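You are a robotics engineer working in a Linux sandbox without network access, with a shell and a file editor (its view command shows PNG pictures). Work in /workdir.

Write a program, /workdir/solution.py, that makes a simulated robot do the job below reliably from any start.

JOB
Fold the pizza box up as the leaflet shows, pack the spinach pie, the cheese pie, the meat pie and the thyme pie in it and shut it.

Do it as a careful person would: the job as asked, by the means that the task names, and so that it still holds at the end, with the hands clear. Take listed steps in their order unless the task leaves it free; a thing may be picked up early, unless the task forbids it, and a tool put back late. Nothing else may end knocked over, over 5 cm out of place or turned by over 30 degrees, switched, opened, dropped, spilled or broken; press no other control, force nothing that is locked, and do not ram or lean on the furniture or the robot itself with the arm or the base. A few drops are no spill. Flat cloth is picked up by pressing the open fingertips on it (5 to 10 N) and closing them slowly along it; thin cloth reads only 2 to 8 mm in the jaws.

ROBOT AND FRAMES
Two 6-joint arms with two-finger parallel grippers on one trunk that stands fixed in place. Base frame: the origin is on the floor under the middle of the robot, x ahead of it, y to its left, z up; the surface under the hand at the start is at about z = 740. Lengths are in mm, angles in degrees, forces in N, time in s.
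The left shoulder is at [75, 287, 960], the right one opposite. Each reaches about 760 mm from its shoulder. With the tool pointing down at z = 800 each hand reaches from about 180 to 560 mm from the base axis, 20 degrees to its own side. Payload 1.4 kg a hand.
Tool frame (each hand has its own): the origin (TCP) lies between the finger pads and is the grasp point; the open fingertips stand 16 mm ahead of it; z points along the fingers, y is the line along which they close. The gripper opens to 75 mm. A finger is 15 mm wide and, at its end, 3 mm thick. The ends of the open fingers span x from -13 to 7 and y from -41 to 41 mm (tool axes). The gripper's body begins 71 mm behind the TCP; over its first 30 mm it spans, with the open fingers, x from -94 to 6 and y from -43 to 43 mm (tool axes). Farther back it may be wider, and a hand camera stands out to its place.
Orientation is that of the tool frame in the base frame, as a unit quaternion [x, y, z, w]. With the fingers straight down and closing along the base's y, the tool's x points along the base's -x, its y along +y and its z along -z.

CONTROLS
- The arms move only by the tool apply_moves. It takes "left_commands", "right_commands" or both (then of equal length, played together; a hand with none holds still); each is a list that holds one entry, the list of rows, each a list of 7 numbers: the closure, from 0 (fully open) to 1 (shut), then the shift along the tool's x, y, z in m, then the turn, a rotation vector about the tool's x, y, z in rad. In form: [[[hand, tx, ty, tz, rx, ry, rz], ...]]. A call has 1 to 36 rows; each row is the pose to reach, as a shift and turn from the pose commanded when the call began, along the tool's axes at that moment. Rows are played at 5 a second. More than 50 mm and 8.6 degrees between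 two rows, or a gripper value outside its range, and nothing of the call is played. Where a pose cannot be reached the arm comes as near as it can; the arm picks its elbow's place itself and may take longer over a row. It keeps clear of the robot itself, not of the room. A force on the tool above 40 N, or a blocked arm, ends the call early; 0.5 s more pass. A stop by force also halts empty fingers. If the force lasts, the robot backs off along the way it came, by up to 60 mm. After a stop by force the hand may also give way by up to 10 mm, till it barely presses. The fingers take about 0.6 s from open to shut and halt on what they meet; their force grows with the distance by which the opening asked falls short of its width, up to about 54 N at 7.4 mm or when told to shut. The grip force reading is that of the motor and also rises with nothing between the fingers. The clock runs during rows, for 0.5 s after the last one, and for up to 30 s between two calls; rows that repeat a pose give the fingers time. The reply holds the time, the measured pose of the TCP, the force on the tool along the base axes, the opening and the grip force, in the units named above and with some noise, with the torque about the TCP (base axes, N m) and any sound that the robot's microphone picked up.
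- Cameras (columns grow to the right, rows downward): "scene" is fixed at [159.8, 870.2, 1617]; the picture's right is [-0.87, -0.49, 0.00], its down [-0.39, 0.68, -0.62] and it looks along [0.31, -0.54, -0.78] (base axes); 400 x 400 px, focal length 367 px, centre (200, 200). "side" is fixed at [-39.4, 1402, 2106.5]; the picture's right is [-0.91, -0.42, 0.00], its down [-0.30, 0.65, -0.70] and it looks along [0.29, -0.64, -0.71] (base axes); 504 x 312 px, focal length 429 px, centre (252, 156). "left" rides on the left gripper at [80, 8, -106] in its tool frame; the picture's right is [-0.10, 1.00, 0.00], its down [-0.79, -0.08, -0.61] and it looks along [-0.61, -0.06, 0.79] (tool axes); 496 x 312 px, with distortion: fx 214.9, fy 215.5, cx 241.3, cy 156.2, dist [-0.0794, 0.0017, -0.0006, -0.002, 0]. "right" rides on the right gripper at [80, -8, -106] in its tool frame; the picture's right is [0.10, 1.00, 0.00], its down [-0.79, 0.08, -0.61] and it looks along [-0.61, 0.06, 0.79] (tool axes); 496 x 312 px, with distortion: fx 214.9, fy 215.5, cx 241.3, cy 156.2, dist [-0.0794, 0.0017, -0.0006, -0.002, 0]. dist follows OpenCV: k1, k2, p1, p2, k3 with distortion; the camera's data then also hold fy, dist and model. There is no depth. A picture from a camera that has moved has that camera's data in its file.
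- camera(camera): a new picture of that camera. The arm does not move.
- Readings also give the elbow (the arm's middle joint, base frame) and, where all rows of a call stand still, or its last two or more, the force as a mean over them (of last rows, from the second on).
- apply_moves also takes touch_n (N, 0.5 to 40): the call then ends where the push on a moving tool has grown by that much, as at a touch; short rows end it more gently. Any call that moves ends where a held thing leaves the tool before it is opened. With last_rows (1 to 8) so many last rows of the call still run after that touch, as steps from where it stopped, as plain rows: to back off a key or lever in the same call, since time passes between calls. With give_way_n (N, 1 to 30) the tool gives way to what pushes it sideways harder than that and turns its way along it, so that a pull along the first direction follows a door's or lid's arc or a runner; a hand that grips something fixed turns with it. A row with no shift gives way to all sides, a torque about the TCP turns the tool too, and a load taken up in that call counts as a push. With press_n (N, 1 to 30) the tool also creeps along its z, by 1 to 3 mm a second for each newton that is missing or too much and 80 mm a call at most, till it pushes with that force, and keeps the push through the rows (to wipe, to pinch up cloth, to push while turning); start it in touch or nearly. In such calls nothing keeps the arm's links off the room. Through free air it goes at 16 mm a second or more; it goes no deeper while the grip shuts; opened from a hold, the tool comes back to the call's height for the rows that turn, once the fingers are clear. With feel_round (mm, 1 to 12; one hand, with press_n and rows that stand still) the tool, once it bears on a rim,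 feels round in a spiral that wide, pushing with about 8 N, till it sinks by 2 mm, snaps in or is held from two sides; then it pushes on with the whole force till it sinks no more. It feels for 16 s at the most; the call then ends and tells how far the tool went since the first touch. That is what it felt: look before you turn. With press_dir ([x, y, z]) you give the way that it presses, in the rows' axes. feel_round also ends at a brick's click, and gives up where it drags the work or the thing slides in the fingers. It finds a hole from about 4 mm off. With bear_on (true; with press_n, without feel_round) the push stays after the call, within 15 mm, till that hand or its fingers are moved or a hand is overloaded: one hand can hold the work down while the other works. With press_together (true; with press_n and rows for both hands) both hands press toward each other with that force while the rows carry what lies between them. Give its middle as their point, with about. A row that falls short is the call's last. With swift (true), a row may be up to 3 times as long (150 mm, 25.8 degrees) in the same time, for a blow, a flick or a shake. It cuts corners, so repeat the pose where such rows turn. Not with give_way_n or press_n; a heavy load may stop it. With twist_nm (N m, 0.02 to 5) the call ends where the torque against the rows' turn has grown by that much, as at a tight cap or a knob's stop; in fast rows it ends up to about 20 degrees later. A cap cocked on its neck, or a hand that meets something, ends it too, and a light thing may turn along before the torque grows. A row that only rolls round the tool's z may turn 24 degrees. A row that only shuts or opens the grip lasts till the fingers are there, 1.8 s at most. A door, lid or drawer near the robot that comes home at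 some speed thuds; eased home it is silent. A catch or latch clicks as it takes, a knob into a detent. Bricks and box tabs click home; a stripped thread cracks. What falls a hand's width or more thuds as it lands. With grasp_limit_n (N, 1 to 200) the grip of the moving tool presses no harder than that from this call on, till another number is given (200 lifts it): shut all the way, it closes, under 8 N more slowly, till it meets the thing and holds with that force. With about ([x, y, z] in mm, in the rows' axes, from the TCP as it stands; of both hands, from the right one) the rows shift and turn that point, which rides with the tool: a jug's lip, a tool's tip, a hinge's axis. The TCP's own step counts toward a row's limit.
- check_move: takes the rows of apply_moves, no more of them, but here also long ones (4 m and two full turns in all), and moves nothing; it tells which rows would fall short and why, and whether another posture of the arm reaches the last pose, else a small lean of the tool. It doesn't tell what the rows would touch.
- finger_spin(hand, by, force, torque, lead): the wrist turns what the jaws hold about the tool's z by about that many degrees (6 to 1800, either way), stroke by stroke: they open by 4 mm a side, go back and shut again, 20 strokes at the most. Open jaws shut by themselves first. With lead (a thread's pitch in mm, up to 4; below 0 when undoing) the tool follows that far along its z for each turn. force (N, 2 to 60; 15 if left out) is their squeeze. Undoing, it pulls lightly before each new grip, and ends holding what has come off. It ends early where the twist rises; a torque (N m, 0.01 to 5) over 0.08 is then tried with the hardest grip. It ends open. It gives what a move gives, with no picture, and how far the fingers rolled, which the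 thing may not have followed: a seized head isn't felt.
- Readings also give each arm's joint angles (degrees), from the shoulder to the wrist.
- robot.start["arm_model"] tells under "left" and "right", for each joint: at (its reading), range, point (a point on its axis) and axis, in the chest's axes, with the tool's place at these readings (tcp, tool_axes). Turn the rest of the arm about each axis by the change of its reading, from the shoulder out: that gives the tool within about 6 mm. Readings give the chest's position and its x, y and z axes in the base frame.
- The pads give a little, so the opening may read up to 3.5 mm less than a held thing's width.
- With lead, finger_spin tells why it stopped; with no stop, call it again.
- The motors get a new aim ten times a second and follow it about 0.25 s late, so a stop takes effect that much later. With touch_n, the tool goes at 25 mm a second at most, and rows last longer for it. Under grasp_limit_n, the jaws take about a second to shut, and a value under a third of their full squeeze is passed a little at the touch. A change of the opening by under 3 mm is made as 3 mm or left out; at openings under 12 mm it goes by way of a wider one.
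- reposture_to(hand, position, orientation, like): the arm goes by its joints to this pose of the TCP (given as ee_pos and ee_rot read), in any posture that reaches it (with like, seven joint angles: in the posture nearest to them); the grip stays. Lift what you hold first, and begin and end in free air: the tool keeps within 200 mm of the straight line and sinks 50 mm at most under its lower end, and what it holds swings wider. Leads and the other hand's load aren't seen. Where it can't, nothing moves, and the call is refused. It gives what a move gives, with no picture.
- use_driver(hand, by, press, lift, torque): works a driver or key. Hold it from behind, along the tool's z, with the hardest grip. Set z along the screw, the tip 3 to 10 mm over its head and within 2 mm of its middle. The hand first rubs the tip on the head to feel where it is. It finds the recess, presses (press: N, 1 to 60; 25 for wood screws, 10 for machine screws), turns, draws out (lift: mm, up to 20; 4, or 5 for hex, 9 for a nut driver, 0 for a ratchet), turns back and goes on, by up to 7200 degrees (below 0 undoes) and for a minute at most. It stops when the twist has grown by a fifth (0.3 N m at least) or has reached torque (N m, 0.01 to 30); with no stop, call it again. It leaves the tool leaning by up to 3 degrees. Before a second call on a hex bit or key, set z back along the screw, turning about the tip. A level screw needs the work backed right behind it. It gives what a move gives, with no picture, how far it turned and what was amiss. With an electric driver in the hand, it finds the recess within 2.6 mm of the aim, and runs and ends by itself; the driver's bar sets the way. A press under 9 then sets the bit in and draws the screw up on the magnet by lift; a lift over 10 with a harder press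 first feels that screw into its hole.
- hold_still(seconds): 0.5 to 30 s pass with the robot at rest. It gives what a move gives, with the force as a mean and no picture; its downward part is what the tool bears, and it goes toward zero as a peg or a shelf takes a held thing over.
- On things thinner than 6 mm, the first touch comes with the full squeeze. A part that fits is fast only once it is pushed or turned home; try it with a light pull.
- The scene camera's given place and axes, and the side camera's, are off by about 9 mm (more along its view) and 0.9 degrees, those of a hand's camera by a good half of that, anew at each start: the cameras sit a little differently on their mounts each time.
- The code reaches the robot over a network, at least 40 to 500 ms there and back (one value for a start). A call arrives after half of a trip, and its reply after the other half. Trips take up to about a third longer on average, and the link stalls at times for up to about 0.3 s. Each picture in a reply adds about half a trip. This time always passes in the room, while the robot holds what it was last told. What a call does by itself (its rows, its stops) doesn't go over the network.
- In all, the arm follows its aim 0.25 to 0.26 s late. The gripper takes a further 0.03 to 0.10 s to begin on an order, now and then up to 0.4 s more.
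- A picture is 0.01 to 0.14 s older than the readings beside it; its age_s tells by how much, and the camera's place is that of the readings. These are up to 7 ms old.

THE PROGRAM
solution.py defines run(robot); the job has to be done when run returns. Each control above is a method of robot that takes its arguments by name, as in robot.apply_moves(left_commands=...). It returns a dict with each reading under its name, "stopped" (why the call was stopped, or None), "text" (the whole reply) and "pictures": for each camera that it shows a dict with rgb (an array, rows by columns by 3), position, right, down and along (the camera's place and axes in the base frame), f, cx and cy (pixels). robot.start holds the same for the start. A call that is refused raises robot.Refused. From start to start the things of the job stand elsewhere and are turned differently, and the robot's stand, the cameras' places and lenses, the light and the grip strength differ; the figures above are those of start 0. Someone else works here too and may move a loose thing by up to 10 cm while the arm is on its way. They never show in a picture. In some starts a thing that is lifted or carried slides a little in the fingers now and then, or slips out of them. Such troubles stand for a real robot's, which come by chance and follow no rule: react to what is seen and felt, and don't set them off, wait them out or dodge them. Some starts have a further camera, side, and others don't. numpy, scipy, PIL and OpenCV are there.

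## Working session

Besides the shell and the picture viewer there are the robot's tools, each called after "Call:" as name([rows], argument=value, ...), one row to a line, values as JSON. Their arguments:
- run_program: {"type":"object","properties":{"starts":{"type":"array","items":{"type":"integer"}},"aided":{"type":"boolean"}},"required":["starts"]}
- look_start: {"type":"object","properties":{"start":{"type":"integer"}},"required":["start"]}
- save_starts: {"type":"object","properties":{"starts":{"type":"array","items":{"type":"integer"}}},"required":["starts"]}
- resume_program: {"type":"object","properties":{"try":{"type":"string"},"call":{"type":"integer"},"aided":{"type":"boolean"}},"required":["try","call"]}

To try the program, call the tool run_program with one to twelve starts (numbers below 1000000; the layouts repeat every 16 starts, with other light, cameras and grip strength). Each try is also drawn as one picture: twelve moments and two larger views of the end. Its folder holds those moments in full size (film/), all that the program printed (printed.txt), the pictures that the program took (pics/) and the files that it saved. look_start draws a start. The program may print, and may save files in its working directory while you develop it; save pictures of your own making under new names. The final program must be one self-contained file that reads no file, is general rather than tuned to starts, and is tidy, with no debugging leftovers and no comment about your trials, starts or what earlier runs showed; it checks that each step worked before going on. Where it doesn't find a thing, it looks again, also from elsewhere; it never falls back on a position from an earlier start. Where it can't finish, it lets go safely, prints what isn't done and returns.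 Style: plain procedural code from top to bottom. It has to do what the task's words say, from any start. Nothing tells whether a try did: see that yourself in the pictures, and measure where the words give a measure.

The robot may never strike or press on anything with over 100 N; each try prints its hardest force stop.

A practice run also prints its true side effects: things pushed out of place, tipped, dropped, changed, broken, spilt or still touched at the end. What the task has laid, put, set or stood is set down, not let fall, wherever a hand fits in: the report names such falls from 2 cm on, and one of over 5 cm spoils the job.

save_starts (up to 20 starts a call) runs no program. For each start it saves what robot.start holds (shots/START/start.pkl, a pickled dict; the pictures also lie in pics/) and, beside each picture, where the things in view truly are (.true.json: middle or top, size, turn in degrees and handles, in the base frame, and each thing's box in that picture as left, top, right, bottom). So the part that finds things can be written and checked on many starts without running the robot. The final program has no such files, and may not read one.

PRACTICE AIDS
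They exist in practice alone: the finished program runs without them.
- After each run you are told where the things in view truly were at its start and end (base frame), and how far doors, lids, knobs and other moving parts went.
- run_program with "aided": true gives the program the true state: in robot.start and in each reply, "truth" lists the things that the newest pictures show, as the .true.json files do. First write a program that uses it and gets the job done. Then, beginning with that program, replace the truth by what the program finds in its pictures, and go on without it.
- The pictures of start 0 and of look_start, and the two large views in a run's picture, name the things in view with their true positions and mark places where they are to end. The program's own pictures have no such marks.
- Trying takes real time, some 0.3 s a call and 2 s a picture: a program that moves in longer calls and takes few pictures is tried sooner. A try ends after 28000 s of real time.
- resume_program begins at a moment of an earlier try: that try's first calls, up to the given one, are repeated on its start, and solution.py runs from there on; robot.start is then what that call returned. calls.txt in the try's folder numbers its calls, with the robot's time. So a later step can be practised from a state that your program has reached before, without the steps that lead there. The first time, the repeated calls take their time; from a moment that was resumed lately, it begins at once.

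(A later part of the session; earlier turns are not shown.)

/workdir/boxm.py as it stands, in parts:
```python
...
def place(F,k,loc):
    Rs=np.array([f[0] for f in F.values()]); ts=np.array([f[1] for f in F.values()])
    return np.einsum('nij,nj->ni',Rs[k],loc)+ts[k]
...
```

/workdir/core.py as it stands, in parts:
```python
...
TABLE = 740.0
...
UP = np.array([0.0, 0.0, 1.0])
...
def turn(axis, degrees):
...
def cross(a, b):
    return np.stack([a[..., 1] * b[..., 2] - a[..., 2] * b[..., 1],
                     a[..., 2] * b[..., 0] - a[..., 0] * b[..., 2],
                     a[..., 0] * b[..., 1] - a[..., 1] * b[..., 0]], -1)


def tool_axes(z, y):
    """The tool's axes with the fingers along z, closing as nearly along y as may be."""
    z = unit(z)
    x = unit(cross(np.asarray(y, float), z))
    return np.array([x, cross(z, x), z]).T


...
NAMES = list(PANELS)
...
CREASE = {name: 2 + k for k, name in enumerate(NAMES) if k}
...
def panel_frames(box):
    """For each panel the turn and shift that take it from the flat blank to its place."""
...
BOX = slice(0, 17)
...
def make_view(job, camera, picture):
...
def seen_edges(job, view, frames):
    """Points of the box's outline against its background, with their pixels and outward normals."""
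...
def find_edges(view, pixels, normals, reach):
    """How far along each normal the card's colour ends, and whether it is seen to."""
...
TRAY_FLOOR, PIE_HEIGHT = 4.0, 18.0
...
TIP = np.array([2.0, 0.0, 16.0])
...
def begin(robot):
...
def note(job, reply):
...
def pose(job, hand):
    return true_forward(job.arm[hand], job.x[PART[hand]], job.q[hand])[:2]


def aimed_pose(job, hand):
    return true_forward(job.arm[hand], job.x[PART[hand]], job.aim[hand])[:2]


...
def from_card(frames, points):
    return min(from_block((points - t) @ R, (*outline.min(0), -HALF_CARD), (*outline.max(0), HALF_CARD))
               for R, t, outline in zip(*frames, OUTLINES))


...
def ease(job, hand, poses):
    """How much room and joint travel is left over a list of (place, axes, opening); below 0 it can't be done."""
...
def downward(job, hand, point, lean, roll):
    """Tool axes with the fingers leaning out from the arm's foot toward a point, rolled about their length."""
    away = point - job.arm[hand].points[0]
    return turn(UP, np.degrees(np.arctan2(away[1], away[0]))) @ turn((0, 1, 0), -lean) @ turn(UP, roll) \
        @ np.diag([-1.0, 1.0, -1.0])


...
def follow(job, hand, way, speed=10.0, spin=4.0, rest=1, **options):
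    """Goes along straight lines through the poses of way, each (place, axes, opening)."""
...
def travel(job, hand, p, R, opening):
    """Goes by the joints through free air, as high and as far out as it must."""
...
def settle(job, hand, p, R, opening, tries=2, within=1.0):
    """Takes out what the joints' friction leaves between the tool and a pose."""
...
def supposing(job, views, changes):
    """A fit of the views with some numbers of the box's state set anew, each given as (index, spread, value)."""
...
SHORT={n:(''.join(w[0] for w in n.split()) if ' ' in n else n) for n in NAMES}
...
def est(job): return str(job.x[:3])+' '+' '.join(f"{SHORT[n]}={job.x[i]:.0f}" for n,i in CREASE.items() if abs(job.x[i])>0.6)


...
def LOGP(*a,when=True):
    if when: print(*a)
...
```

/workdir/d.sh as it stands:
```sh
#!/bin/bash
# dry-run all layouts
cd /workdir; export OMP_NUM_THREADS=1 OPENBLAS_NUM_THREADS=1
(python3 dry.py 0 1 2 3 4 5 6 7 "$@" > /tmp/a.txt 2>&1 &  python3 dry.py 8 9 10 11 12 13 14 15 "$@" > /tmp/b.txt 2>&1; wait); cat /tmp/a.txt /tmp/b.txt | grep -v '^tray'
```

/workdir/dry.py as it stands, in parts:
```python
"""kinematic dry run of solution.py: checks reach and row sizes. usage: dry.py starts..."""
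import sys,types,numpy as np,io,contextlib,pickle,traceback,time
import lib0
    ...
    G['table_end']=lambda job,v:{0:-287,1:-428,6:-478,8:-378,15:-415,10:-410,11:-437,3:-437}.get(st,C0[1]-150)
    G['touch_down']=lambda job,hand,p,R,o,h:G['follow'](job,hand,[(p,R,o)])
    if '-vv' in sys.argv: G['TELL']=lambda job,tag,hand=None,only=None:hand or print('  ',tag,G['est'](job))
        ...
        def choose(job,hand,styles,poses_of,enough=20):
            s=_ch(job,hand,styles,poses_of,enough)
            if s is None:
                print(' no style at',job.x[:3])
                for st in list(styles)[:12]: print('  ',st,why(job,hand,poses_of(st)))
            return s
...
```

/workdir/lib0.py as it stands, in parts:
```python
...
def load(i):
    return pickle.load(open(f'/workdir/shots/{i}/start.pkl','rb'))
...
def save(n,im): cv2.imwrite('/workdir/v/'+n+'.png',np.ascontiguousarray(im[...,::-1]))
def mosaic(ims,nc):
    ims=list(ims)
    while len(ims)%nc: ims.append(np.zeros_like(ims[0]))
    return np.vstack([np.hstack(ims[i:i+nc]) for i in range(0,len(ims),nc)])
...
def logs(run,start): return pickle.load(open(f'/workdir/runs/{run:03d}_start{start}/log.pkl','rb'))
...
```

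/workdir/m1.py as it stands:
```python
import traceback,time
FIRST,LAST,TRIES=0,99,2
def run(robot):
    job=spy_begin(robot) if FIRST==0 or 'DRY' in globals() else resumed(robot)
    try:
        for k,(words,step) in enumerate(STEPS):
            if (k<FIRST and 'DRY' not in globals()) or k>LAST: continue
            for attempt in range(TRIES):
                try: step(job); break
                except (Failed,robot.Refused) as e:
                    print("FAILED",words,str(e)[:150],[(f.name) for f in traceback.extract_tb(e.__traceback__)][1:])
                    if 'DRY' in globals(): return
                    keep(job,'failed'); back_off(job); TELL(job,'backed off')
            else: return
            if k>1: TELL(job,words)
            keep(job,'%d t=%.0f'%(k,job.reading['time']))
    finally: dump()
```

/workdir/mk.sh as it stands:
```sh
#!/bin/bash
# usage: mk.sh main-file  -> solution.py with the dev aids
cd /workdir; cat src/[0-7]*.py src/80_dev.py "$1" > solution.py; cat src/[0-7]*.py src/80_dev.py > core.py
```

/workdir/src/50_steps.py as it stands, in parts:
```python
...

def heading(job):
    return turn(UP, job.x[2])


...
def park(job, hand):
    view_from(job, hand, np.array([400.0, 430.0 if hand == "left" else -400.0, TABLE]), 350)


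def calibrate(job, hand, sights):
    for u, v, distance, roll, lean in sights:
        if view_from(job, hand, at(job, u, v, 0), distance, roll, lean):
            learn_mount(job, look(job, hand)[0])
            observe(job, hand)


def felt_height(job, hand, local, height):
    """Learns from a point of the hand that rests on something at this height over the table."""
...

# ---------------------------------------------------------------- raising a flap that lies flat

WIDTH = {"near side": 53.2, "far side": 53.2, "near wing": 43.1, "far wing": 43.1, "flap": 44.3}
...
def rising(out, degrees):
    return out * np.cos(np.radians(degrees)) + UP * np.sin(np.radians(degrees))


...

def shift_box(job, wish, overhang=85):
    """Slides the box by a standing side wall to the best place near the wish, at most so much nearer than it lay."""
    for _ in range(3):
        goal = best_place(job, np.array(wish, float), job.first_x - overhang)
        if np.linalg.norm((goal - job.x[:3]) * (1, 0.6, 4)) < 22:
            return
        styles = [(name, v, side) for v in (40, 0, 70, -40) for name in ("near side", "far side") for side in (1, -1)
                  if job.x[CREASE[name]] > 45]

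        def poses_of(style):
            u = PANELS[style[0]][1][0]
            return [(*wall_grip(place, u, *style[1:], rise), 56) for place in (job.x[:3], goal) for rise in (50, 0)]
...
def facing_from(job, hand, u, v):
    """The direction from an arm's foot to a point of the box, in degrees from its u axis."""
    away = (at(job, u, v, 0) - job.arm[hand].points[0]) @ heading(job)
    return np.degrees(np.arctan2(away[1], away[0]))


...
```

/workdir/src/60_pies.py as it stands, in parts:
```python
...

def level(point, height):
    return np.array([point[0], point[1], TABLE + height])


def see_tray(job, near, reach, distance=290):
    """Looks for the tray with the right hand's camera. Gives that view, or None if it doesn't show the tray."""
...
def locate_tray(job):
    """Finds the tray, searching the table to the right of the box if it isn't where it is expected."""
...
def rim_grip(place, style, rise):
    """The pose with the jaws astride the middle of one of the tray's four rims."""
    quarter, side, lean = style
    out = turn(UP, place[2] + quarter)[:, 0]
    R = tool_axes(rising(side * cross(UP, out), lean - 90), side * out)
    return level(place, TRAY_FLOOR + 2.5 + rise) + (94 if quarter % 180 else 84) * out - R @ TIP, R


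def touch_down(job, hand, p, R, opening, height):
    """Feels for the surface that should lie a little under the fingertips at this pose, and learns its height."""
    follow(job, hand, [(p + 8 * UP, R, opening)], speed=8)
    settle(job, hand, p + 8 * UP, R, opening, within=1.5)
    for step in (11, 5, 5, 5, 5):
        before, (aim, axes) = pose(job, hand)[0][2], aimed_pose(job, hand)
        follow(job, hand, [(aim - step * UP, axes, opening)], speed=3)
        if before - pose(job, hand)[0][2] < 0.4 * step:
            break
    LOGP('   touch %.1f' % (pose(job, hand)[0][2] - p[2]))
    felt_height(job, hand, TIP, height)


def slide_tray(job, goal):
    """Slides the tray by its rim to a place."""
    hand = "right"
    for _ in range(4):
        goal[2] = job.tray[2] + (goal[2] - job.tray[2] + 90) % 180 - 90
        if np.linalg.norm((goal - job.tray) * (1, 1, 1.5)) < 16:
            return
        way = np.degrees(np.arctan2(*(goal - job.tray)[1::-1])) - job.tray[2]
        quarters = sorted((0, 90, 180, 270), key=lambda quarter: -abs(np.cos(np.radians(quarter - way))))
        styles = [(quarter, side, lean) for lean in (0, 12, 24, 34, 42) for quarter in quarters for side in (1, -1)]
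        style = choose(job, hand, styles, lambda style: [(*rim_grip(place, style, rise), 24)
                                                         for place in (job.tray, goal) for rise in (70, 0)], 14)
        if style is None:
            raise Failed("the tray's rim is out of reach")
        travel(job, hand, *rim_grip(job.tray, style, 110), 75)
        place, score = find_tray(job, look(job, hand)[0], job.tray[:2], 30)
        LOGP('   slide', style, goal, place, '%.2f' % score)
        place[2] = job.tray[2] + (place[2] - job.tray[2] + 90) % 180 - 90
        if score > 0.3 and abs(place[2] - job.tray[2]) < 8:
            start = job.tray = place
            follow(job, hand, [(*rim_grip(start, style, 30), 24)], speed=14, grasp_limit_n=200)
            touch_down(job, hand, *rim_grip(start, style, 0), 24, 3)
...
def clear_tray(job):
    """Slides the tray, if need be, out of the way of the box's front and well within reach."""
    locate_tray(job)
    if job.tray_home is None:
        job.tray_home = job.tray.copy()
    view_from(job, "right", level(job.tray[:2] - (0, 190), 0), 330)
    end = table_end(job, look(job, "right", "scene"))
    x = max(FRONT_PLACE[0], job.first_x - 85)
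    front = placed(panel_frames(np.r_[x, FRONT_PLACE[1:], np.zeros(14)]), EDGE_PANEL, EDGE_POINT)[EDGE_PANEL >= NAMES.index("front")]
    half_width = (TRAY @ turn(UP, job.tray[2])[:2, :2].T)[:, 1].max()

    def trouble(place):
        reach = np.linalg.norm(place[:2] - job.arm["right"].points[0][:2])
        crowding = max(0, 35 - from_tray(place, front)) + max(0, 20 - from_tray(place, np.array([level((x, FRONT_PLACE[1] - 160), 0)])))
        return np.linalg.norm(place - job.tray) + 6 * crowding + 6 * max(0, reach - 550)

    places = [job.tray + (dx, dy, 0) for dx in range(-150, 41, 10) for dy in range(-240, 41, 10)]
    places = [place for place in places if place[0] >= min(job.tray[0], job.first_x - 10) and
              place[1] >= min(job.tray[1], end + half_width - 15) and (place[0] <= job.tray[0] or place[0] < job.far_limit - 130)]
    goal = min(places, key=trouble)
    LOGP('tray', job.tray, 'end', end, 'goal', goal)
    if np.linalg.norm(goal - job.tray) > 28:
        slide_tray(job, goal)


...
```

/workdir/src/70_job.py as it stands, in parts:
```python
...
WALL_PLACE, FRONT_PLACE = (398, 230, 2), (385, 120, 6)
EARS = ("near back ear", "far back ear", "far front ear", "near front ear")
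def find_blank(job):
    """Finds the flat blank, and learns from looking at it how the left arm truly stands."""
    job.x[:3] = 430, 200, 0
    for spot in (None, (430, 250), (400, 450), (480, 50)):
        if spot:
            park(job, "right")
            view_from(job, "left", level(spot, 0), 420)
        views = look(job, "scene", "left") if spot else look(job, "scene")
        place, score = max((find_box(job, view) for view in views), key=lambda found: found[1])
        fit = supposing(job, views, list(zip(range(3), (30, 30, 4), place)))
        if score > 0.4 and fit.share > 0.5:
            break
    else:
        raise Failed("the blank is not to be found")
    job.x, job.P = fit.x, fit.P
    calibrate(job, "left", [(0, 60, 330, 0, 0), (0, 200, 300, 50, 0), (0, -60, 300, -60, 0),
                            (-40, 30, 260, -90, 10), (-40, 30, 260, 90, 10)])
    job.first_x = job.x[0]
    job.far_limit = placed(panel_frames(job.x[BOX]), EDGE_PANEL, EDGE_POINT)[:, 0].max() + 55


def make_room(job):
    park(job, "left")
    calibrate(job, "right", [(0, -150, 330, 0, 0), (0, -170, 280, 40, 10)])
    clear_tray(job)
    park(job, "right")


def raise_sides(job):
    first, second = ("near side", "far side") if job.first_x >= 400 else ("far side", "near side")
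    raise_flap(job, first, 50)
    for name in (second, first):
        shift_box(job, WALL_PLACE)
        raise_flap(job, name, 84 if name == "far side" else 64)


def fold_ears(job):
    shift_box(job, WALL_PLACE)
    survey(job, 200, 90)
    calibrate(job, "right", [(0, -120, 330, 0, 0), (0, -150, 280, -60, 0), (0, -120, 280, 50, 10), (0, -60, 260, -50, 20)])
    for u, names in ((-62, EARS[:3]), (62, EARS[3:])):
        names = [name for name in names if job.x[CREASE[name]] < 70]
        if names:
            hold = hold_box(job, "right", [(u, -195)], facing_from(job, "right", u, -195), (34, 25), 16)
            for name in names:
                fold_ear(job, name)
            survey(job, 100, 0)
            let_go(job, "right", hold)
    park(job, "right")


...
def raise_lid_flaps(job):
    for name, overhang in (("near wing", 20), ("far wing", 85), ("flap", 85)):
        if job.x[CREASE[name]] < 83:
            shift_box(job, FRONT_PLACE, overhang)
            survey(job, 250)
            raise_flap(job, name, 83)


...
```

```bash
cd /workdir && python3 - <<'E'
import re
p='src/60_pies.py'; s=open(p).read()
s=s.replace('''    """The pose with the jaws astride the middle of one of the tray's four rims."""
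    quarter, side, lean = style
    out = turn(UP, place[2] + quarter)[:, 0]
    R = tool_axes(rising(side * cross(UP, out), lean - 90), side * out)
    return level(place, TRAY_FLOOR + 2.5 + rise) + (94 if quarter % 180 else 84) * out - R @ TIP, R
''','''    """The pose with the jaws astride one of the tray's four rims."""
    quarter, side, lean, back = style
    out = turn(UP, place[2] + quarter)[:, 0]
    ahead = side * cross(UP, out)
    R = tool_axes(rising(ahead, lean - 90), side * out)
    return level(place, TRAY_FLOOR + 2.5 + rise) + (94 if quarter % 180 else 84) * out - back * ahead - R @ TIP, R
''')
s=s.replace("styles = [(quarter, side, lean) for lean in (0, 12, 24, 34, 42) for quarter in quarters for side in (1, -1)]",
"""styles = [(quarter, side, lean, back) for back in (0, 55) for lean in (0, 12, 24, 34, 42)
                  for quarter in quarters for side in (1, -1)]""")
s=s.replace('''def touch_down(job, hand, p, R, opening, height):
    """Feels for the surface that should lie a little under the fingertips at this pose, and learns its height."""
    follow(job, hand, [(p + 8 * UP, R, opening)], speed=8)
    settle(job, hand, p + 8 * UP, R, opening, within=1.5)
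    for step in (11, 5, 5, 5, 5):
        before, (aim, axes) = pose(job, hand)[0][2], aimed_pose(job, hand)
        follow(job, hand, [(aim - step * UP, axes, opening)], speed=3)
        if before - pose(job, hand)[0][2] < 0.4 * step:
            break
    LOGP('   touch %.1f' % (pose(job, hand)[0][2] - p[2]))
    felt_height(job, hand, TIP, height)


''','')
s=s.replace('''def level(point, height):
    return np.array([point[0], point[1], TABLE + height])


''','')
s=s.replace("x = max(FRONT_PLACE[0], job.first_x - 85)","x = max(FRONT_PLACE[0], job.table_edge + 45)")
s=s.replace("min(job.tray[0], job.first_x - 10)","min(job.tray[0], job.table_edge + 120)")
open(p,'w').write(s)

p='src/50_steps.py'; s=open(p).read()
s=s.replace('''def heading(job):''','''def level(point, height):
    return np.array([point[0], point[1], TABLE + height])


def heading(job):''',1)
s=s.replace('''# ---------------------------------------------------------------- raising a flap that lies flat
''','''def touch_down(job, hand, p, R, opening, height):
    """Feels for a surface that should lie just under the fingertips at this pose. Tells if it is there."""
    follow(job, hand, [(p + 8 * UP, R, opening)], speed=8)
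    settle(job, hand, p + 8 * UP, R, opening, within=1.5)
    for step in (11, 5, 5, 5, 5):
        before, (aim, axes) = pose(job, hand)[0][2], aimed_pose(job, hand)
        if follow(job, hand, [(aim - step * UP, axes, opening)], speed=3) or before - pose(job, hand)[0][2] < 0.4 * step:
            LOGP('   touch %.1f' % (pose(job, hand)[0][2] - p[2]))
            felt_height(job, hand, TIP, height)
            return True
    return False


def feel_table_edge(job):
    """Taps the table before the blank, to learn how near to the robot the box may be slid."""
    frames = panel_frames(job.x[BOX])
    job.table_edge = job.x[0] - 130
    for x in np.arange(255, job.table_edge - 10, 25):
        spot = next(spot for y in range(int(job.x[1]) - 100, -900, -20)
                    if from_card(frames, spot := level((x, y), 0)) > 20)
        R = downward(job, "left", spot, 0, 0)
        p = spot - R @ TIP
        if ease(job, "left", [(p + 70 * UP, R, 0), (p - 20 * UP, R, 0)]) < 0:
            continue
        travel(job, "left", p + 70 * UP, R, 0)
        found = touch_down(job, "left", p, R, 0, 0)
        follow(job, "left", [(p + 70 * UP, R, 0)], speed=14)
        if found:
            job.table_edge = x + 5
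            return


# ---------------------------------------------------------------- raising a flap that lies flat
''',1)
s=s.replace('''def shift_box(job, wish, overhang=85):
    """Slides the box by a standing side wall to the best place near the wish, at most so much nearer than it lay."""''','''def shift_box(job, wish, inset=45):
    """Slides the box by a standing side wall to the best place near the wish, its middle so far onto the table."""''')
s=s.replace("job.first_x - overhang","job.table_edge + inset")
open(p,'w').write(s)

p='src/70_job.py'; s=open(p).read()
s=s.replace("    job.first_x = job.x[0]\n","")
s=s.replace('''    calibrate(job, "right", [(0, -150, 330, 0, 0), (0, -170, 280, 40, 10)])
''','''    calibrate(job, "right", [(0, -150, 330, 0, 0), (0, -170, 280, 40, 10)])
    locate_tray(job)
    park(job, "right")
    feel_table_edge(job)
    park(job, "left")
''')
s=s.replace('if job.first_x >= 400 else','if job.x[0] >= 400 else')
s=s.replace('''for name, overhang in (("near wing", 20), ("far wing", 85), ("flap", 85)):''','''for name, inset in (("near wing", 125), ("far wing", 45), ("flap", 45)):''')
s=s.replace("FRONT_PLACE, overhang)","FRONT_PLACE, inset)")
s=s.replace('''    for u, names in ((-62, EARS[:3]), (62, EARS[3:])):''','''    for u, swing, names in ((-62, 0, EARS[:3]), (62, 15, EARS[3:])):''')
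s=s.replace('''facing_from(job, "right", u, -195), (34, 25), 16)''','''facing_from(job, "right", u, -195) + swing, (34, 25), 16)''')
open(p,'w').write(s)

p='dry.py'; s=open(p).read()
s=s.replace("G['touch_down']=lambda job,hand,p,R,o,h:G['follow'](job,hand,[(p,R,o)])","""EDGE={0:262,1:292,2:275,3:328,4:180,5:130,6:150,7:190,8:135,9:190,10:235,11:200,12:185,13:280,14:250,15:275}[st]
    G['touch_down']=lambda job,hand,p,R,o,h:G['follow'](job,hand,[(p,R,o)]) or p[0]>EDGE""")
open(p,'w').write(s)
E
./mk.sh m1.py; time ./d.sh
```

```text
0 ok 859s/7c; 1 ok 949s/7c; 2 ok 964s/8c; 3 ok 984s/10c; 4 ok 832s/6c; 5 ok 882s/7c; 6 ok 900s/7c; 7 ok 881s/6c; 8 ok 900s/6c; 9 ok 839s/5c; 10 FAILED make room the tray's rim is out of reach ['make_room', 'clear_tray', 'slide_tray']
11 ok 924s/8c; 12 ok 844s/6c; 13 ok 939s/9c; 14 ok 901s/8c; 15 ok 926s/7c; 
real	1m2.614s
user	1m56.245s
sys	0m0.230s
```

```bash
cd /workdir && export OMP_NUM_THREADS=1 && sed -i 's/list(styles)\[:12\]/list(styles)[:int(os.environ.get("NS",12))]/; s/^import sys,types/import os,sys,types/' dry.py && NS=80 python3 dry.py 10 -vv -w 2>&1 | cut -c1-160 | grep -E '^   \((90|270|0|180)' | grep -vE "\['unreachable ([0-9]{3}|[5-9][0-9])"
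```

```text
   (90, -1, 0, 0) ['unreachable 36 q [ 8. 83.  3. 87. 90. 37.]']
   (0, 1, 0, 0) ['unreachable 48 q [ 27.  83.   3.  87.  90. -34.]']
   (180, 1, 34, 0) ['unreachable 43 q [  2.  89.   3.  66.  61. 117.]']
   (270, -1, 42, 0) ['unreachable 40 q [  36.   91.    3.   62.  127. -117.]']
   (180, 1, 42, 0) ['unreachable 39 q [  1.  87.  12.  55.  54. 117.]']
   (90, 1, 12, 55) ['unreachable 41 q [  23.   42.   83.   46.  100. -117.]']
   (90, 1, 24, 55) ['unreachable 35 q [  27.   38.   95.   31.  110. -117.]']
   (270, -1, 24, 55) ['unreachable 42 q [  37.   86.    3.   78.  112. -116.]']
   (180, 1, 24, 55) ['unreachable 27 q [ -0.  83.   9.  73.  69. 117.]']
   (90, 1, 34, 55) ['unreachable 34 q [  30.   38.  102.   18.  119. -117.]']
   (270, -1, 34, 55) ['unreachable 26 q [  39.   88.    3.   72.  121. -116.]']
   (180, 1, 34, 55) ['unreachable 14 q [ -2.  75.  30.  56.  60. 117.]']
   (90, 1, 42, 55) ['unreachable 37 q [  32.   39.  107.    8.  126. -117.]']
   (270, -1, 42, 55) ['unreachable 17 q [  41.   86.   12.   62.  129. -116.]']
   (180, 1, 42, 55) ['unreachable 18 q [ -4.  71.  44.  42.  53. 117.]']
```

```bash
cd /workdir && export OMP_NUM_THREADS=1 && sed -i 's/ahead = side \* cross(UP, out)$/ahead = side * cross(out, UP)/' src/60_pies.py && grep -n "ahead = side" src/*.py && ./mk.sh m1.py && python3 dry.py 10 3 -vv 2>&1 | cut -c1-160 | grep -E 'ok|FAIL|slide|tray'
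```

```text
src/60_pies.py:42:    ahead = side * cross(out, UP)
10 ok 903s/8c; tray [ 628.  -112.   151.1] end -410 goal [ 588.  -172.   151.1]
   slide (90, -1, 24, 0) [ 588.  -172.   151.1] [ 628.  -112.   151.1] 0.90
   slide (90, -1, 24, 0) [ 628.  -112.   151.1] [ 588.  -172.   151.1] 0.90
   put the tray back [385. 120.   6.] fs=89 ns=89 ffe=85 nfe=85 fbe=85 nbe=85 front=90 top=81 inner=98 back=88 lid=91 fw=87 nw=87 flap=87
3 ok 978s/9c; tray [ 683.2 -286.5   23.9] end -437 goal [ 603.2 -286.5   23.9]
   slide (180, -1, 34, 0) [ 603.2 -286.5   23.9] [ 683.2 -286.5   23.9] 0.90
   slide (180, -1, 34, 0) [ 683.2 -286.5   23.9] [ 603.2 -286.5   23.9] 0.90
   put the tray back [385. 120.   6.] fs=89 ns=89 ffe=85 nfe=85 fbe=85 nbe=85 front=90 top=81 inner=98 back=88 lid=91 fw=87 nw=87 flap=87
```

Call:
run_program(starts=[9,0,13], aided=true)

```text
start 9: the program ran to its end; ended at 515 s after 456 calls; force stops 0; side effects: none; picture: runs/051_start9/film.png
truly, at the start (base frame, mm): pizza box middle [359.0, 180.0, 741.0], turned 1.0 degrees; spinach pie middle [542.0, -238.0, 754.0], turned 141.0 degrees; pizza box inside top [359.0, 182.0, 743.0], turned 1.0 degrees; cheese pie middle [427.0, -247.0, 753.0], turned -47.0 degrees; meat pie middle [489.0, -181.0, 753.0], turned 132.0 degrees; thyme pie middle [484.0, -300.0, 753.0], turned 145.0 degrees; pizza box left front ear middle [237.0, 51.0, 741.0], turned to -0.0 degrees (shut 90.0, open 0.0); pizza box front wall middle [360.0, 52.0, 741.0], turned to -0.0 degrees (shut 90.0, open 0.0); pizza box wall top middle [361.0, 22.0, 741.0], turned to -0.0 degrees (shut 90.0, open 0.0); pizza box inner wall middle [361.0, -7.0, 741.0], turned to 0.0 degrees (shut 90.0, open 0.0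); pizza box left side middle [236.0, 179.0, 741.0], turned to 0.0 degrees (shut 90.0, open 0.0); pizza box right front ear middle [483.0, 54.0, 741.0], turned to -0.0 degrees (shut 90.0, open 0.0); red tin middle [410.0, -830.0, 760.0], turned -96.0 degrees; pizza box left back ear middle [235.0, 307.0, 741.0], turned to 0.0 degrees (shut 90.0, open 0.0); pizza box right side middle [482.0, 181.0, 741.0], turned to 0.0 degrees (shut 90.0, open 0.0); pizza box back wall middle [358.0, 308.0, 741.0], turned to -0.0 degrees (shut 90.0, open 0.0)
truly, at the end (base frame, mm): pizza box middle [391.0, 94.0, 742.0], turned 5.0 degrees; spinach pie middle [542.0, -238.0, 754.0], turned 141.0 degrees; pizza box inside top [391.0, 96.0, 743.0], turned 5.0 degrees; cheese pie middle [427.0, -247.0, 753.0], turned -47.0 degrees; meat pie middle [489.0, -181.0, 753.0], turned 132.0 degrees; thyme pie middle [484.0, -300.0, 753.0], turned 145.0 degrees; pizza box lid flap middle [359.0, 463.0, 742.0], turned to 0.7 degrees (shut 90.0, open 0.0); pizza box lid middle [370.0, 345.0, 741.0], turned to 0.0 degrees (shut 90.0, open 0.0); pizza box left lid wing middle [257.0, 339.0, 742.0], turned to 0.4 degrees (shut 90.0, open 0.0); pizza box right lid wing middle [482.0, 358.0, 742.0], turned to 0.8 degrees (shut 90.0, open 0.0); pizza box left back ear middle [309.0, 189.0, 774.0], turned to 84.8 degrees (shut 90.0, open 0.0); pizza box back wall middle [380.0, 222.0, 742.0], turned to -0.0 degrees (shut 90.0, open 0.0); small baking tin middle [486.0, -241.0, 746.0], turned 137.0 degrees; pizza box right back ear middle [452.0, 201.0, 770.0], turned to 85.1 degrees (shut 90.0, open 0.0); pizza box wall top middle [403.0, -42.0, 785.0], turned to -0.7 degrees (shut 90.0, open 0.0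); pizza box left side middle [289.0, 86.0, 768.0], turned to 77.6 degrees (shut 90.0, open 0.0)
truly, parts that move: pizza box left front ear turns from 90 (shut) to 0 (open) degrees: -0 at the start, -1.9 to 145.8 on the way, 85.4 at the end; pizza box front wall turns from 90 (shut) to 0 (open) degrees: -0 at the start, -0.8 to 90.5 on the way, 50.7 at the end; pizza box wall top turns from 90 (shut) to 0 (open) degrees: -0 at the start, -16.6 to 71.8 on the way, -0.7 at the end; pizza box inner wall turns from 90 (shut) to 0 (open) degrees: 0 at the start, 0 to 150.3 on the way, 84.8 at the end; pizza box left side turns from 90 (shut) to 0 (open) degrees: 0 at the start, 0 to 135.8 on the way, 77.6 at the end; pizza box right front ear turns from 90 (shut) to 0 (open) degrees: -0 at the start, -23.4 to 145.5 on the way, 89.5 at the end; pizza box left back ear turns from 90 (shut) to 0 (open) degrees: 0 at the start, -1.9 to 144.9 on the way, 84.8 at the end; pizza box right side turns from 90 (shut) to 0 (open) degrees: 0 at the start, 0 to 146.6 on the way, 85.4 at the end
4 at [397.7 227.5   1.8] sh 0.94
  #193 ns stand 30,1 tilt 34/37 op 2.1 true 124  #198 ns parted 30,1 tilt 35/37 op 13.4 true 125  #201 ns pressed 30,1 tilt 36/37 op 13.8 true 136 -> est 78 true 76 at [411.  226.4   2. ] sh 0.90
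#215 raise the side walls est [411.  226.4   2. ] fs=85 ns=78 sh 0.90
      T: ns=75 fs=84 nbe=-1 nfe=-1 fbe=-9 ffe=-7 | [403, 236, 742] 2 tilt 0
== kept 217 2 t=230
near back ear (-1, 0) 2.6 nbe=144.9 ns=91.1
far back ear (1, 0) 2.5 fbe=146.1 fs=90.4
far front ear (1, 15) 2.4 ffe=145.5 fs=89.8
near front ear (-1, 0) 2.4 nfe=145.8 ns=89.4
#353 fold the ears in est [410.8 229.1   2.2] fs=87 ns=82 ffe=85 nfe=85 fbe=84 nbe=85 sh 0.99
      T: fbe=85 nbe=85 fs=85 ns=80 fw=0 ffe=84 nfe=85 | [403, 237, 742] 2 tilt 0
== kept 355 3 t=408
shift ('near side', 40, 1) [385. 120.   6.] [386.  122.1   6.4]
#400 under (22, -1, 0) tip [ -21.5 -205.3    4.8] lag [-2 -1 -2] F [ 1  0 -1] op 0.0 T: front=6 top=3 inner=3 ns=92 ffe=85 nfe=85
#404 plan [-154.6   79.7] 0 tip [ -23.5 -156.2   76.2] lag [-2 -8 -8] F [ 0 -2 -2] op 0.0 T: front=49 top=8 inner=7 ns=92 fs=85 ffe=85 nfe=88
#408 plan [-101.6   85.5] 56 tip [ -21.5 -102.5   90.9] lag [ 0 -6  1] F [-2 -3  1] op 55.5 T: front=87 top=6 inner=5 ns=92 fs=84 ffe=89 nfe=90
#412 plan [-70.6  67.5] 56 tip [-19.6 -69.9  73. ] lag [ 6  3 18] F [-1 -2  5] op 55.8 T: front=90 top=49 inner=13 ns=92 fs=84 ffe=94 nfe=91
   #414 row 8 (right hand): the held thing left the tool
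FAILED roll the front wall over right hand would fall short: row 6, 7, 8, 9 (row 6: the arm would meet the other arm; short by 5.0 mm and 2.0 degrees; no clear posture reaches the la ['fold_front', 'roll_front', 'follow', 'play', 'play']
== kept 415 failed
The right hand could not draw back: right hand would fall short: row 6, 7, 8, 9, 10, 11 (row 6: the arm would meet the other arm; short by 8.0 mm and 2.0 degrees; no clear posture reaches the last pose from here; it does with the tool turned by [18.0, 20.0, 13.0] degrees about the base axes).
#426 backed off est [385.  123.4   6.6] fs=87 ns=90 ffe=85 nfe=85 fbe=84 nbe=86 sh 0.99
      T: top=61 inner=40 front=89 nfe=89 ffe=91 ns=87 fs=86 nbe=84 fbe=85 | [377, 130, 741] 7 tilt 0
   fit ('right',) 0.17/-431 0.59/114 0.60/123
FAILED roll the front wall over the box has moved ['fold_front', 'roll_front', 'recheck']
== kept 440 failed
#454 backed off est [399.7  87.2   5.3] fs=87 ns=90 ffe=85 nfe=85 fbe=84 nbe=86 sh 0.97
      T: flap=0 fw=0 nbe=84 fbe=85 top=-0 ns=77 | [391, 94, 742] 5 tilt 0

start 0: the program ran to its end; ended at 529 s after 380 calls; force stops 0; side effects: pie sheet was pushed out of place; picture: runs/051_start0/film.png
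truly, at the start (base frame, mm): pizza box middle [440.0, 317.0, 741.0], turned 1.0 degrees; spinach pie middle [497.0, -156.0, 754.0], turned -17.0 degrees; pizza box inside top [440.0, 318.0, 743.0], turned 1.0 degrees; cheese pie middle [600.0, -104.0, 753.0], turned 155.0 degrees; meat pie middle [568.0, -188.0, 753.0], turned -26.0 degrees; thyme pie middle [527.0, -76.0, 753.0], turned -13.0 degrees; pizza box left front ear middle [319.0, 187.0, 741.0], turned to -0.0 degrees (shut 90.0, open 0.0); red tin middle [510.0, -680.0, 760.0], turned -96.0 degrees; pizza box inner wall middle [443.0, 129.0, 741.0], turned to 0.0 degrees (shut 90.0, open 0.0); pizza box wall top middle [443.0, 159.0, 741.0], turned to -0.0 degrees (shut 90.0, open 0.0); pizza box front wall middle [442.0, 188.0, 741.0], turned to -0.0 degrees (shut 90.0, open 0.0); pizza box left side middle [317.0, 315.0, 741.0], turned to 0.0 degrees (shut 90.0, open 0.0); green tin middle [400.0, -850.0, 760.0], turned -87.0 degrees; pizza box right front ear middle [565.0, 191.0, 741.0], turned to -0.0 degrees (shut 90.0, open 0.0); pizza box left back ear middle [315.0, 442.0, 741.0], turned to 0.0 degrees (shut 90.0, open 0.0)
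truly, at the end (base frame, mm): pizza box middle [404.0, 222.0, 742.0], turned 3.0 degrees; spinach pie middle [495.0, -260.0, 754.0], turned -17.0 degrees; pizza box inside top [404.0, 223.0, 743.0], turned 3.0 degrees; cheese pie middle [598.0, -209.0, 753.0], turned 155.0 degrees; meat pie middle [566.0, -293.0, 753.0], turned -26.0 degrees; thyme pie middle [526.0, -181.0, 753.0], turned -13.0 degrees; pizza box left back ear middle [318.0, 319.0, 778.0], turned to 85.2 degrees (shut 90.0, open 0.0); pizza box back wall middle [398.0, 350.0, 742.0], turned to -0.0 degrees (shut 90.0, open 0.0); pizza box lid middle [393.0, 473.0, 741.0], turned to 0.0 degrees (shut 90.0, open 0.0); pizza box left lid wing middle [280.0, 471.0, 742.0], turned to 0.1 degrees (shut 90.0, open 0.0); pizza box right back ear middle [503.0, 353.0, 768.0], turned to -14.2 degrees (shut 90.0, open 0.0); pizza box left side middle [296.0, 217.0, 766.0], turned to 65.3 degrees (shut 90.0, open 0.0); pizza box right lid wing middle [505.0, 481.0, 742.0], turned to 0.8 degrees (shut 90.0, open 0.0); pizza box lid flap middle [387.0, 591.0, 742.0], turned to 0.0 degrees (shut 90.0, open 0.0); pizza box right side middle [502.0, 226.0, 768.0], turned to 87.0 degrees (shut 90.0, open 0.0); small baking tin middle [546.0, -237.0, 746.0], turned -21.0 degrees
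truly, parts that move: pizza box left front ear turns from 90 (shut) to 0 (open) degrees: -0 at the start, -0 to -0 on the way, -0 at the end; pizza box inner wall turns from 90 (shut) to 0 (open) degrees: 0 at the start, 0 to 0.4 on the way, 0.1 at the end; pizza box wall top turns from 90 (shut) to 0 (open) degrees: -0 at the start, -0.2 to 0.1 on the way, -0.1 at the end; pizza box front wall turns from 90 (shut) to 0 (open) degrees: -0 at the start, -0.6 to 0.6 on the way, -0 at the end; pizza box left side turns from 90 (shut) to 0 (open) degrees: 0 at the start, 0 to 116 on the way, 65.3 at the end; pizza box right front ear turns from 90 (shut) to 0 (open) degrees: -0 at the start, -32.5 to -0 on the way, -13.9 at the end; pizza box left back ear turns from 90 (shut) to 0 (open) degrees: 0 at the start, -0.7 to 144.5 on the way, 85.2 at the end; pizza box back wall turns from 90 (shut) to 0 (open) degrees: -0 at the start, -0.9 to 0.3 on the way, -0 at the end
== kept 25 0 t=32
   touch 0.5
tray [ 534. -142.  158.] end -347.0 goal [ 534. -242.  158.]
   slide (90, -1, 0, 0) [ 534. -242.  158.] [ 534. -140.  160.] 0.68
   touch -9.6
== kept 109 1 t=142
  #128 ns pinch 30,-1 tilt 39/40 op 48.4 true 43 -> est 19 true 17 at [439.5 314.3   0.7] sh 0.95
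  #155 ns stand 30,-1 tilt 27/30 op 2.0 true 116 -> est 68 true 66 at [449.6 316.5   0.7] sh 0.96
shift ('near side', 40, 1) [398. 230.   2.] [399.7 232.1   2.3]
  #205 fs pinch 0,1 tilt 45/45 op 48.2 true 48 -> est 24 true 22 at [398.4 230.9   2. ] sh 0.94
  #238 fs stand 84,-1 tilt 63/62 op 2.4 true 149 -> est 87 true 87 at [401.1 228.7   2.3] sh 0.94
#250 raise the side walls est [401.1 228.7   2.3] fs=87 ns=68 sh 0.94
      T: fs=87 ns=65 fbe=-14 ffe=-14 | [407, 231, 742] 3 tilt 0
== kept 252 2 t=342
   fit ('right',) 0.77/378 0.77/374 0.77/374 0.77/374
near back ear (-1, 0) 2.5 nbe=144.5 ns=90.3
   fit ('left', 'scene') 0.78/291 0.90/339 0.90/353
FAILED fold the ears in the near back ear does not stay in ['fold_ears', 'fold_ear']
== kept 304 failed
#318 backed off est [399.6 224.2   2.6] fs=88 ns=68 nbe=40 sh 0.88
      T: nbe=85 fbe=-14 ns=66 fw=0 fs=87 | [406, 227, 741] 3 tilt 0
   fit ('right',) 0.79/412 0.79/407 0.79/406 0.79/407
FAILED fold the ears in the near back ear does not stay in ['fold_ears', 'fold_ear']
== kept 364 failed
#378 backed off est [397.3 218.7   2.3] fs=88 ns=67 nbe=41 sh 0.87
      T: nbe=85 fbe=-14 ns=65 fw=0 fs=87 | [404, 222, 742] 3 tilt 0

start 13: the program ran to its end; ended at 489 s after 394 calls; force stops 0; side effects: none; picture: runs/051_start13/film.png
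truly, at the start (base frame, mm): pizza box middle [506.0, 153.0, 741.0], turned 3.0 degrees; spinach pie middle [376.0, -278.0, 754.0], turned -66.0 degrees; pizza box inside top [506.0, 155.0, 743.0], turned 3.0 degrees; cheese pie middle [482.0, -323.0, 753.0], turned 106.0 degrees; meat pie middle [398.0, -353.0, 753.0], turned -75.0 degrees; thyme pie middle [456.0, -249.0, 753.0], turned -62.0 degrees; pizza box left front ear middle [391.0, 19.0, 741.0], turned to -0.0 degrees (shut 90.0, open 0.0); pizza box left side middle [383.0, 146.0, 741.0], turned to 0.0 degrees (shut 90.0, open 0.0); pizza box left back ear middle [376.0, 273.0, 741.0], turned to 0.0 degrees (shut 90.0, open 0.0); pizza box front wall middle [513.0, 25.0, 741.0], turned to -0.0 degrees (shut 90.0, open 0.0); pizza box wall top middle [515.0, -5.0, 741.0], turned to -0.0 degrees (shut 90.0, open 0.0); pizza box inner wall middle [517.0, -34.0, 741.0], turned to 0.0 degrees (shut 90.0, open 0.0); pizza box back wall middle [498.0, 281.0, 741.0], turned to -0.0 degrees (shut 90.0, open 0.0); small baking tin middle [427.0, -301.0, 746.0], turned -70.0 degrees; pizza box left lid wing middle [378.0, 401.0, 741.0], turned to 0.0 degrees (shut 90.0, open 0.0); pizza box right front ear middle [636.0, 33.0, 741.0], turned to -0.0 degrees (shut 90.0, open 0.0)
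truly, at the end (base frame, mm): pizza box middle [414.0, 219.0, 742.0], turned -1.0 degrees; spinach pie middle [376.0, -278.0, 754.0], turned -66.0 degrees; pizza box inside top [414.0, 221.0, 743.0], turned -1.0 degrees; cheese pie middle [482.0, -323.0, 753.0], turned 106.0 degrees; meat pie middle [398.0, -353.0, 753.0], turned -75.0 degrees; thyme pie middle [456.0, -249.0, 753.0], turned -62.0 degrees; pizza box left back ear middle [335.0, 321.0, 777.0], turned to 84.8 degrees (shut 90.0, open 0.0); small baking tin middle [427.0, -301.0, 746.0], turned -70.0 degrees; pizza box back wall middle [416.0, 347.0, 741.0], turned to -0.0 degrees (shut 90.0, open 0.0); pizza box lid middle [417.0, 470.0, 741.0], turned to 0.0 degrees (shut 90.0, open 0.0); pizza box left lid wing middle [304.0, 475.0, 742.0], turned to 0.4 degrees (shut 90.0, open 0.0); pizza box right back ear middle [516.0, 346.0, 768.0], turned to -0.9 degrees (shut 90.0, open 0.0); pizza box left side middle [307.0, 220.0, 766.0], turned to 66.5 degrees (shut 90.0, open 0.0); pizza box right lid wing middle [530.0, 473.0, 742.0], turned to 0.4 degrees (shut 90.0, open 0.0); pizza box lid flap middle [418.0, 589.0, 742.0], turned to 0.0 degrees (shut 90.0, open 0.0); pizza box right side middle [514.0, 218.0, 768.0], turned to 83.1 degrees (shut 90.0, open 0.0)
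truly, parts that move: pizza box left front ear turns from 90 (shut) to 0 (open) degrees: -0 at the start, -0 to -0 on the way, -0 at the end; pizza box left side turns from 90 (shut) to 0 (open) degrees: 0 at the start, 0 to 116.8 on the way, 66.5 at the end; pizza box left back ear turns from 90 (shut) to 0 (open) degrees: 0 at the start, -0.8 to 144.4 on the way, 84.8 at the end; pizza box front wall turns from 90 (shut) to 0 (open) degrees: -0 at the start, -1.1 to 1.2 on the way, 0 at the end; pizza box wall top turns from 90 (shut) to 0 (open) degrees: -0 at the start, -0.2 to 0.4 on the way, -0.1 at the end; pizza box inner wall turns from 90 (shut) to 0 (open) degrees: 0 at the start, 0 to 0.5 on the way, 0 at the end; pizza box back wall turns from 90 (shut) to 0 (open) degrees: -0 at the start, -1.6 to 0.3 on the way, -0 at the end; pizza box left lid wing turns from 90 (shut) to 0 (open) degrees: 0 at the start, 0 to 0.4 on the way, 0.4 at the end
== kept 23 0 t=27
   touch -1.8
tray [ 417. -303.  110.] end -493.0 goal [ 417. -303.  110.]
== kept 90 1 t=104
  #111 ns pinch 84,1 tilt 39/40 op 49.2 true 42 -> est 14 true 20 at [496.  149.9   3.5] sh 0.95
  #142 ns pinch 84,1 tilt 40/40 op 45.6 true 64   fit ('left', 'scene') 0.95/376 0.95/372 0.96/378
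 -> est 25 true 34 at [495.7 150.4   3.5] sh 0.96 BAD
  #169 ns stand 84,1 tilt 29/30 op 2.1 true 117 -> est 66 true 66 at [500.3 153.2   4.1] sh 0.98
shift ('near side', 40, 1) [398. 230.   2.] [400.3 231.3   1.3]
  #223 fs pinch 0,1 tilt 45/45 op 48.3 true 48 -> est 22 true 22 at [398.8 229.1   1.1] sh 0.85
  #254 fs stand 84,1 tilt 63/62 op 5.1 true 142 -> est 84 true 83 at [402.6 228.7  -0.3] sh 0.87
#266 raise the side walls est [402.6 228.7  -0.3] fs=84 ns=66 sh 0.87
      T: fs=83 ns=65 ffe=-1 fbe=-1 | [416, 227, 741] 0 tilt 0
== kept 268 2 t=322
near back ear (-1, 0) 2.7 nbe=144.4 ns=91.4
   fit ('left', 'scene') 0.82/270 0.83/287 0.81/258
FAILED fold the ears in the near back ear does not stay in ['fold_ears', 'fold_ear']
== kept 320 failed
#334 backed off est [402.5 224.2  -0.1] fs=85 ns=67 nbe=1 sh 0.91
      T: nbe=84 fbe=-0 ns=66 fs=83 | [415, 223, 741] -1 tilt 0
FAILED fold the ears in the near back ear does not stay in ['fold_ears', 'fold_ear']
== kept 378 failed
#392 backed off est [401.3 220.   -0.3] fs=86 ns=68 nbe=1 sh 0.92
      T: nbe=84 fbe=-0 ns=66 fs=83 | [414, 219, 742] -1 tilt 0
```

```bash
cd /workdir && cat > t_ov.py <<'E'
"""overlay: t_ov.py run start n0 n1 [name=val ...] ; draws estimate edges after the fit on the pictures n0..n1"""
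from core import *
import lib0,sys
class Rb: pass
def load_views(run,st,n0,n1):
    r=Rb(); r.start=lib0.load(st%16); job=begin(r); out=[]
    for L in lib0.logs(run,st):
        if n0<=L['n']<=n1:
            note(job,L['read']); job.x=L['x'].copy(); job.P=L['P'].astype(float); out.append((L,make_view(job,L['cam'],L['pic'])))
    return job,out
def draw(job,view,pic,x,S=1.5):
    im=cv2.resize(pic['rgb'],None,fx=S,fy=S,interpolation=cv2.INTER_CUBIC).copy()
    k,pts,px,nm=seen_edges(job,view,panel_frames(x[BOX]))
    if len(k):
        sh,f=find_edges(view,px,nm,np.full(len(k),3.0))
        for p,ok in zip(px,f): cv2.circle(im,tuple(np.round((p+0.5)*S-0.5).astype(int).tolist()),1,(0,160,255) if ok else (255,0,0),-1)
    out=np.zeros((600,744,3),np.uint8); out[:im.shape[0],:im.shape[1]]=im[:600,:744]; return out
if __name__=='__main__':
    run,st,n0,n1=map(int,sys.argv[1:5])
    job,V=load_views(run,st,n0,n1); print([(L['n'],L['cam']) for L,v in V])
    job.x=V[0][0]['x'].copy(); job.P=V[0][0]['P'].astype(float)
    ch=[(CREASE[[n for n in NAMES if SHORT[n]==a.split('=')[0]][0]],2,float(a.split('=')[1])) for a in sys.argv[5:]]
    fit=supposing(job,[v for L,v in V],ch); job.x=fit.x; print(est(job),fit.share,fit.merit)
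    lib0.save('ov',lib0.mosaic([draw(job,v,L['pic'],fit.x) for L,v in V],2))
E
python3 - <<'E'
import lib0
for st in (0,13): print([(L['n'],L['cam']) for L in lib0.logs(51,st) if 240<L['n']<325])
E
```

```text
[(248, 'left'), (249, 'scene'), (250, 'scene'), (251, 'scene'), (252, 'left'), (255, 'left'), (256, 'scene'), (259, 'right'), (260, 'right'), (263, 'right'), (264, 'right'), (267, 'right'), (268, 'right'), (271, 'right'), (272, 'right'), (275, 'right'), (276, 'scene'), (277, 'side'), (286, 'left'), (295, 'scene'), (296, 'left'), (303, 'left'), (304, 'scene'), (317, 'scene'), (318, 'left'), (319, 'scene'), (320, 'left'), (323, 'left'), (324, 'scene')]
[(255, 'scene'), (264, 'left'), (265, 'scene'), (266, 'scene'), (267, 'scene'), (268, 'left'), (273, 'left'), (274, 'scene'), (277, 'right'), (278, 'right'), (281, 'right'), (282, 'right'), (285, 'right'), (286, 'right'), (289, 'right'), (290, 'right'), (293, 'right'), (302, 'left'), (311, 'scene'), (312, 'left'), (319, 'left'), (320, 'scene')]
```

```bash
cd /workdir && python3 t_ov.py 51 0 303 304 && cp v/ov.png v/ov1.png && python3 t_ov.py 51 13 319 320 && python3 -c "
import cv2,numpy as np
a=cv2.imread('v/ov1.png');b=cv2.imread('v/ov.png'); cv2.imwrite('v/ov.png',np.vstack([a[:480],b[:480]]))"
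```

```text
[(303, 'left'), (304, 'scene')]
[406.8 226.    3. ] fs=88 ns=68 nbe=85 0.783625730994152 291.0
[(319, 'left'), (320, 'scene')]
[404.9 225.8   0.2] fs=85 ns=67 nbe=85 0.8169014084507042 270.0
```

View /workdir/v/ov.png

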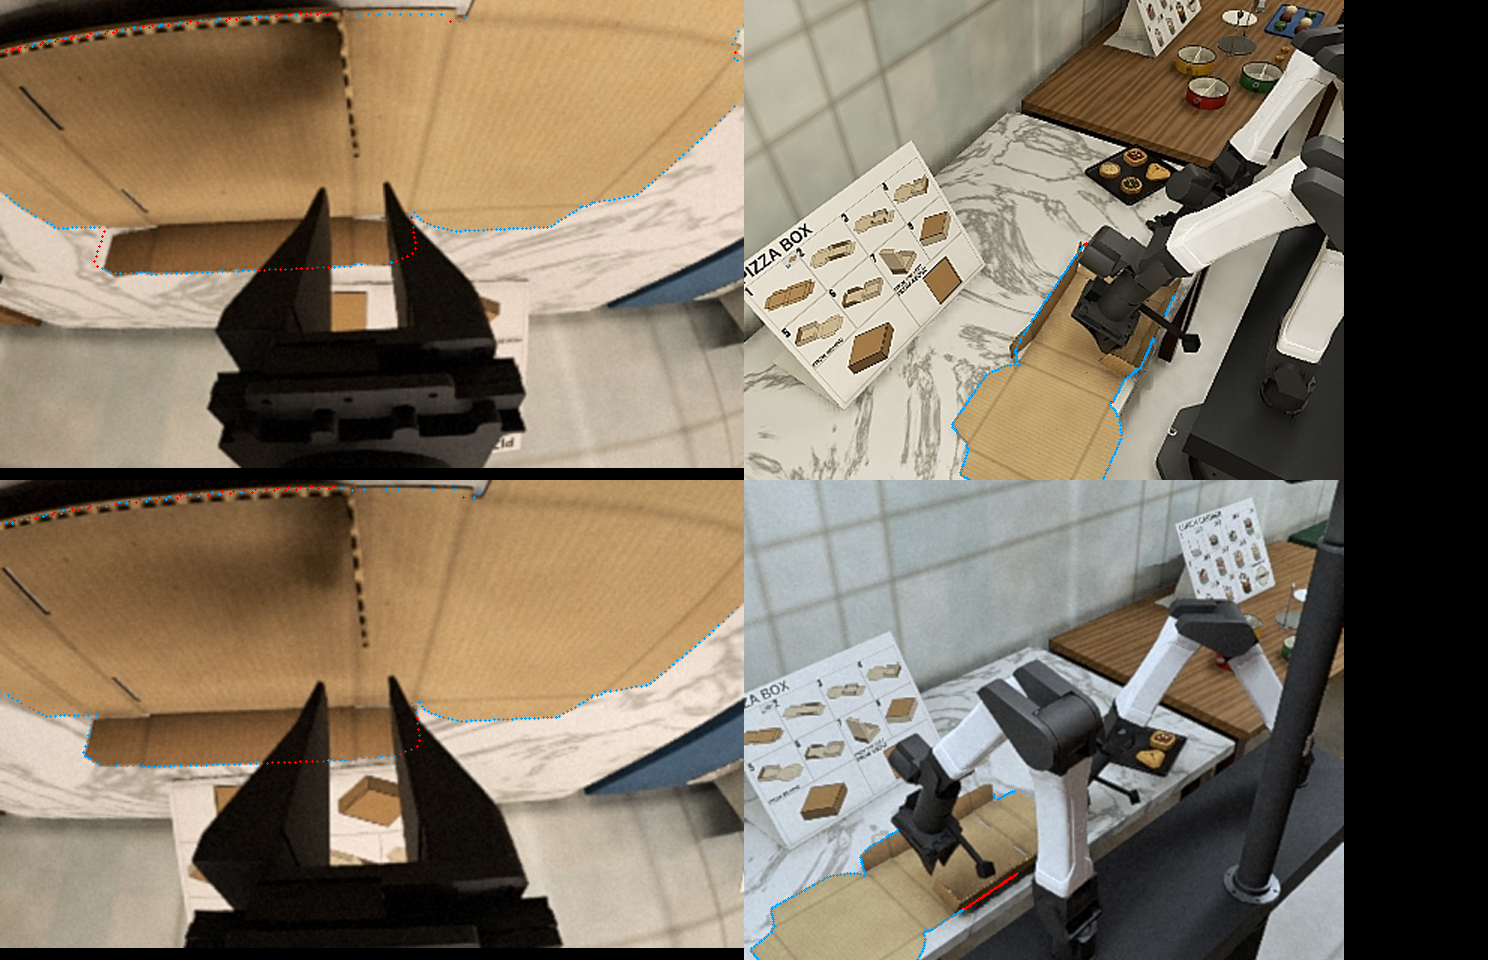

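```bash
cd /workdir && python3 - <<'E'
import lib0
print([(L['n'],L['cam']) for L in lib0.logs(51,13) if 108<L['n']<185])
E
python3 t_ov.py 51 13 120 124 ; cp v/ov.png v/ov1.png; python3 t_ov.py 51 13 150 154; python3 -c "
import cv2,numpy as np
a=cv2.imread('v/ov1.png');b=cv2.imread('v/ov.png'); print(a.shape,b.shape)"
```

```text
[(112, 'scene'), (121, 'left'), (122, 'scene'), (123, 'scene'), (126, 'left'), (143, 'scene'), (152, 'left'), (153, 'scene'), (154, 'scene'), (157, 'left'), (170, 'scene'), (179, 'left'), (180, 'scene'), (181, 'scene'), (184, 'left')]
[(121, 'left'), (122, 'scene'), (123, 'scene')]
[495.7 150.3   3.5] ns=14 0.9596899224806201 593.0
[(152, 'left'), (153, 'scene'), (154, 'scene')]
[495.5 150.6   3.5] ns=24 0.9561815336463224 583.0
(1200, 1488, 3) (1200, 1488, 3)
```

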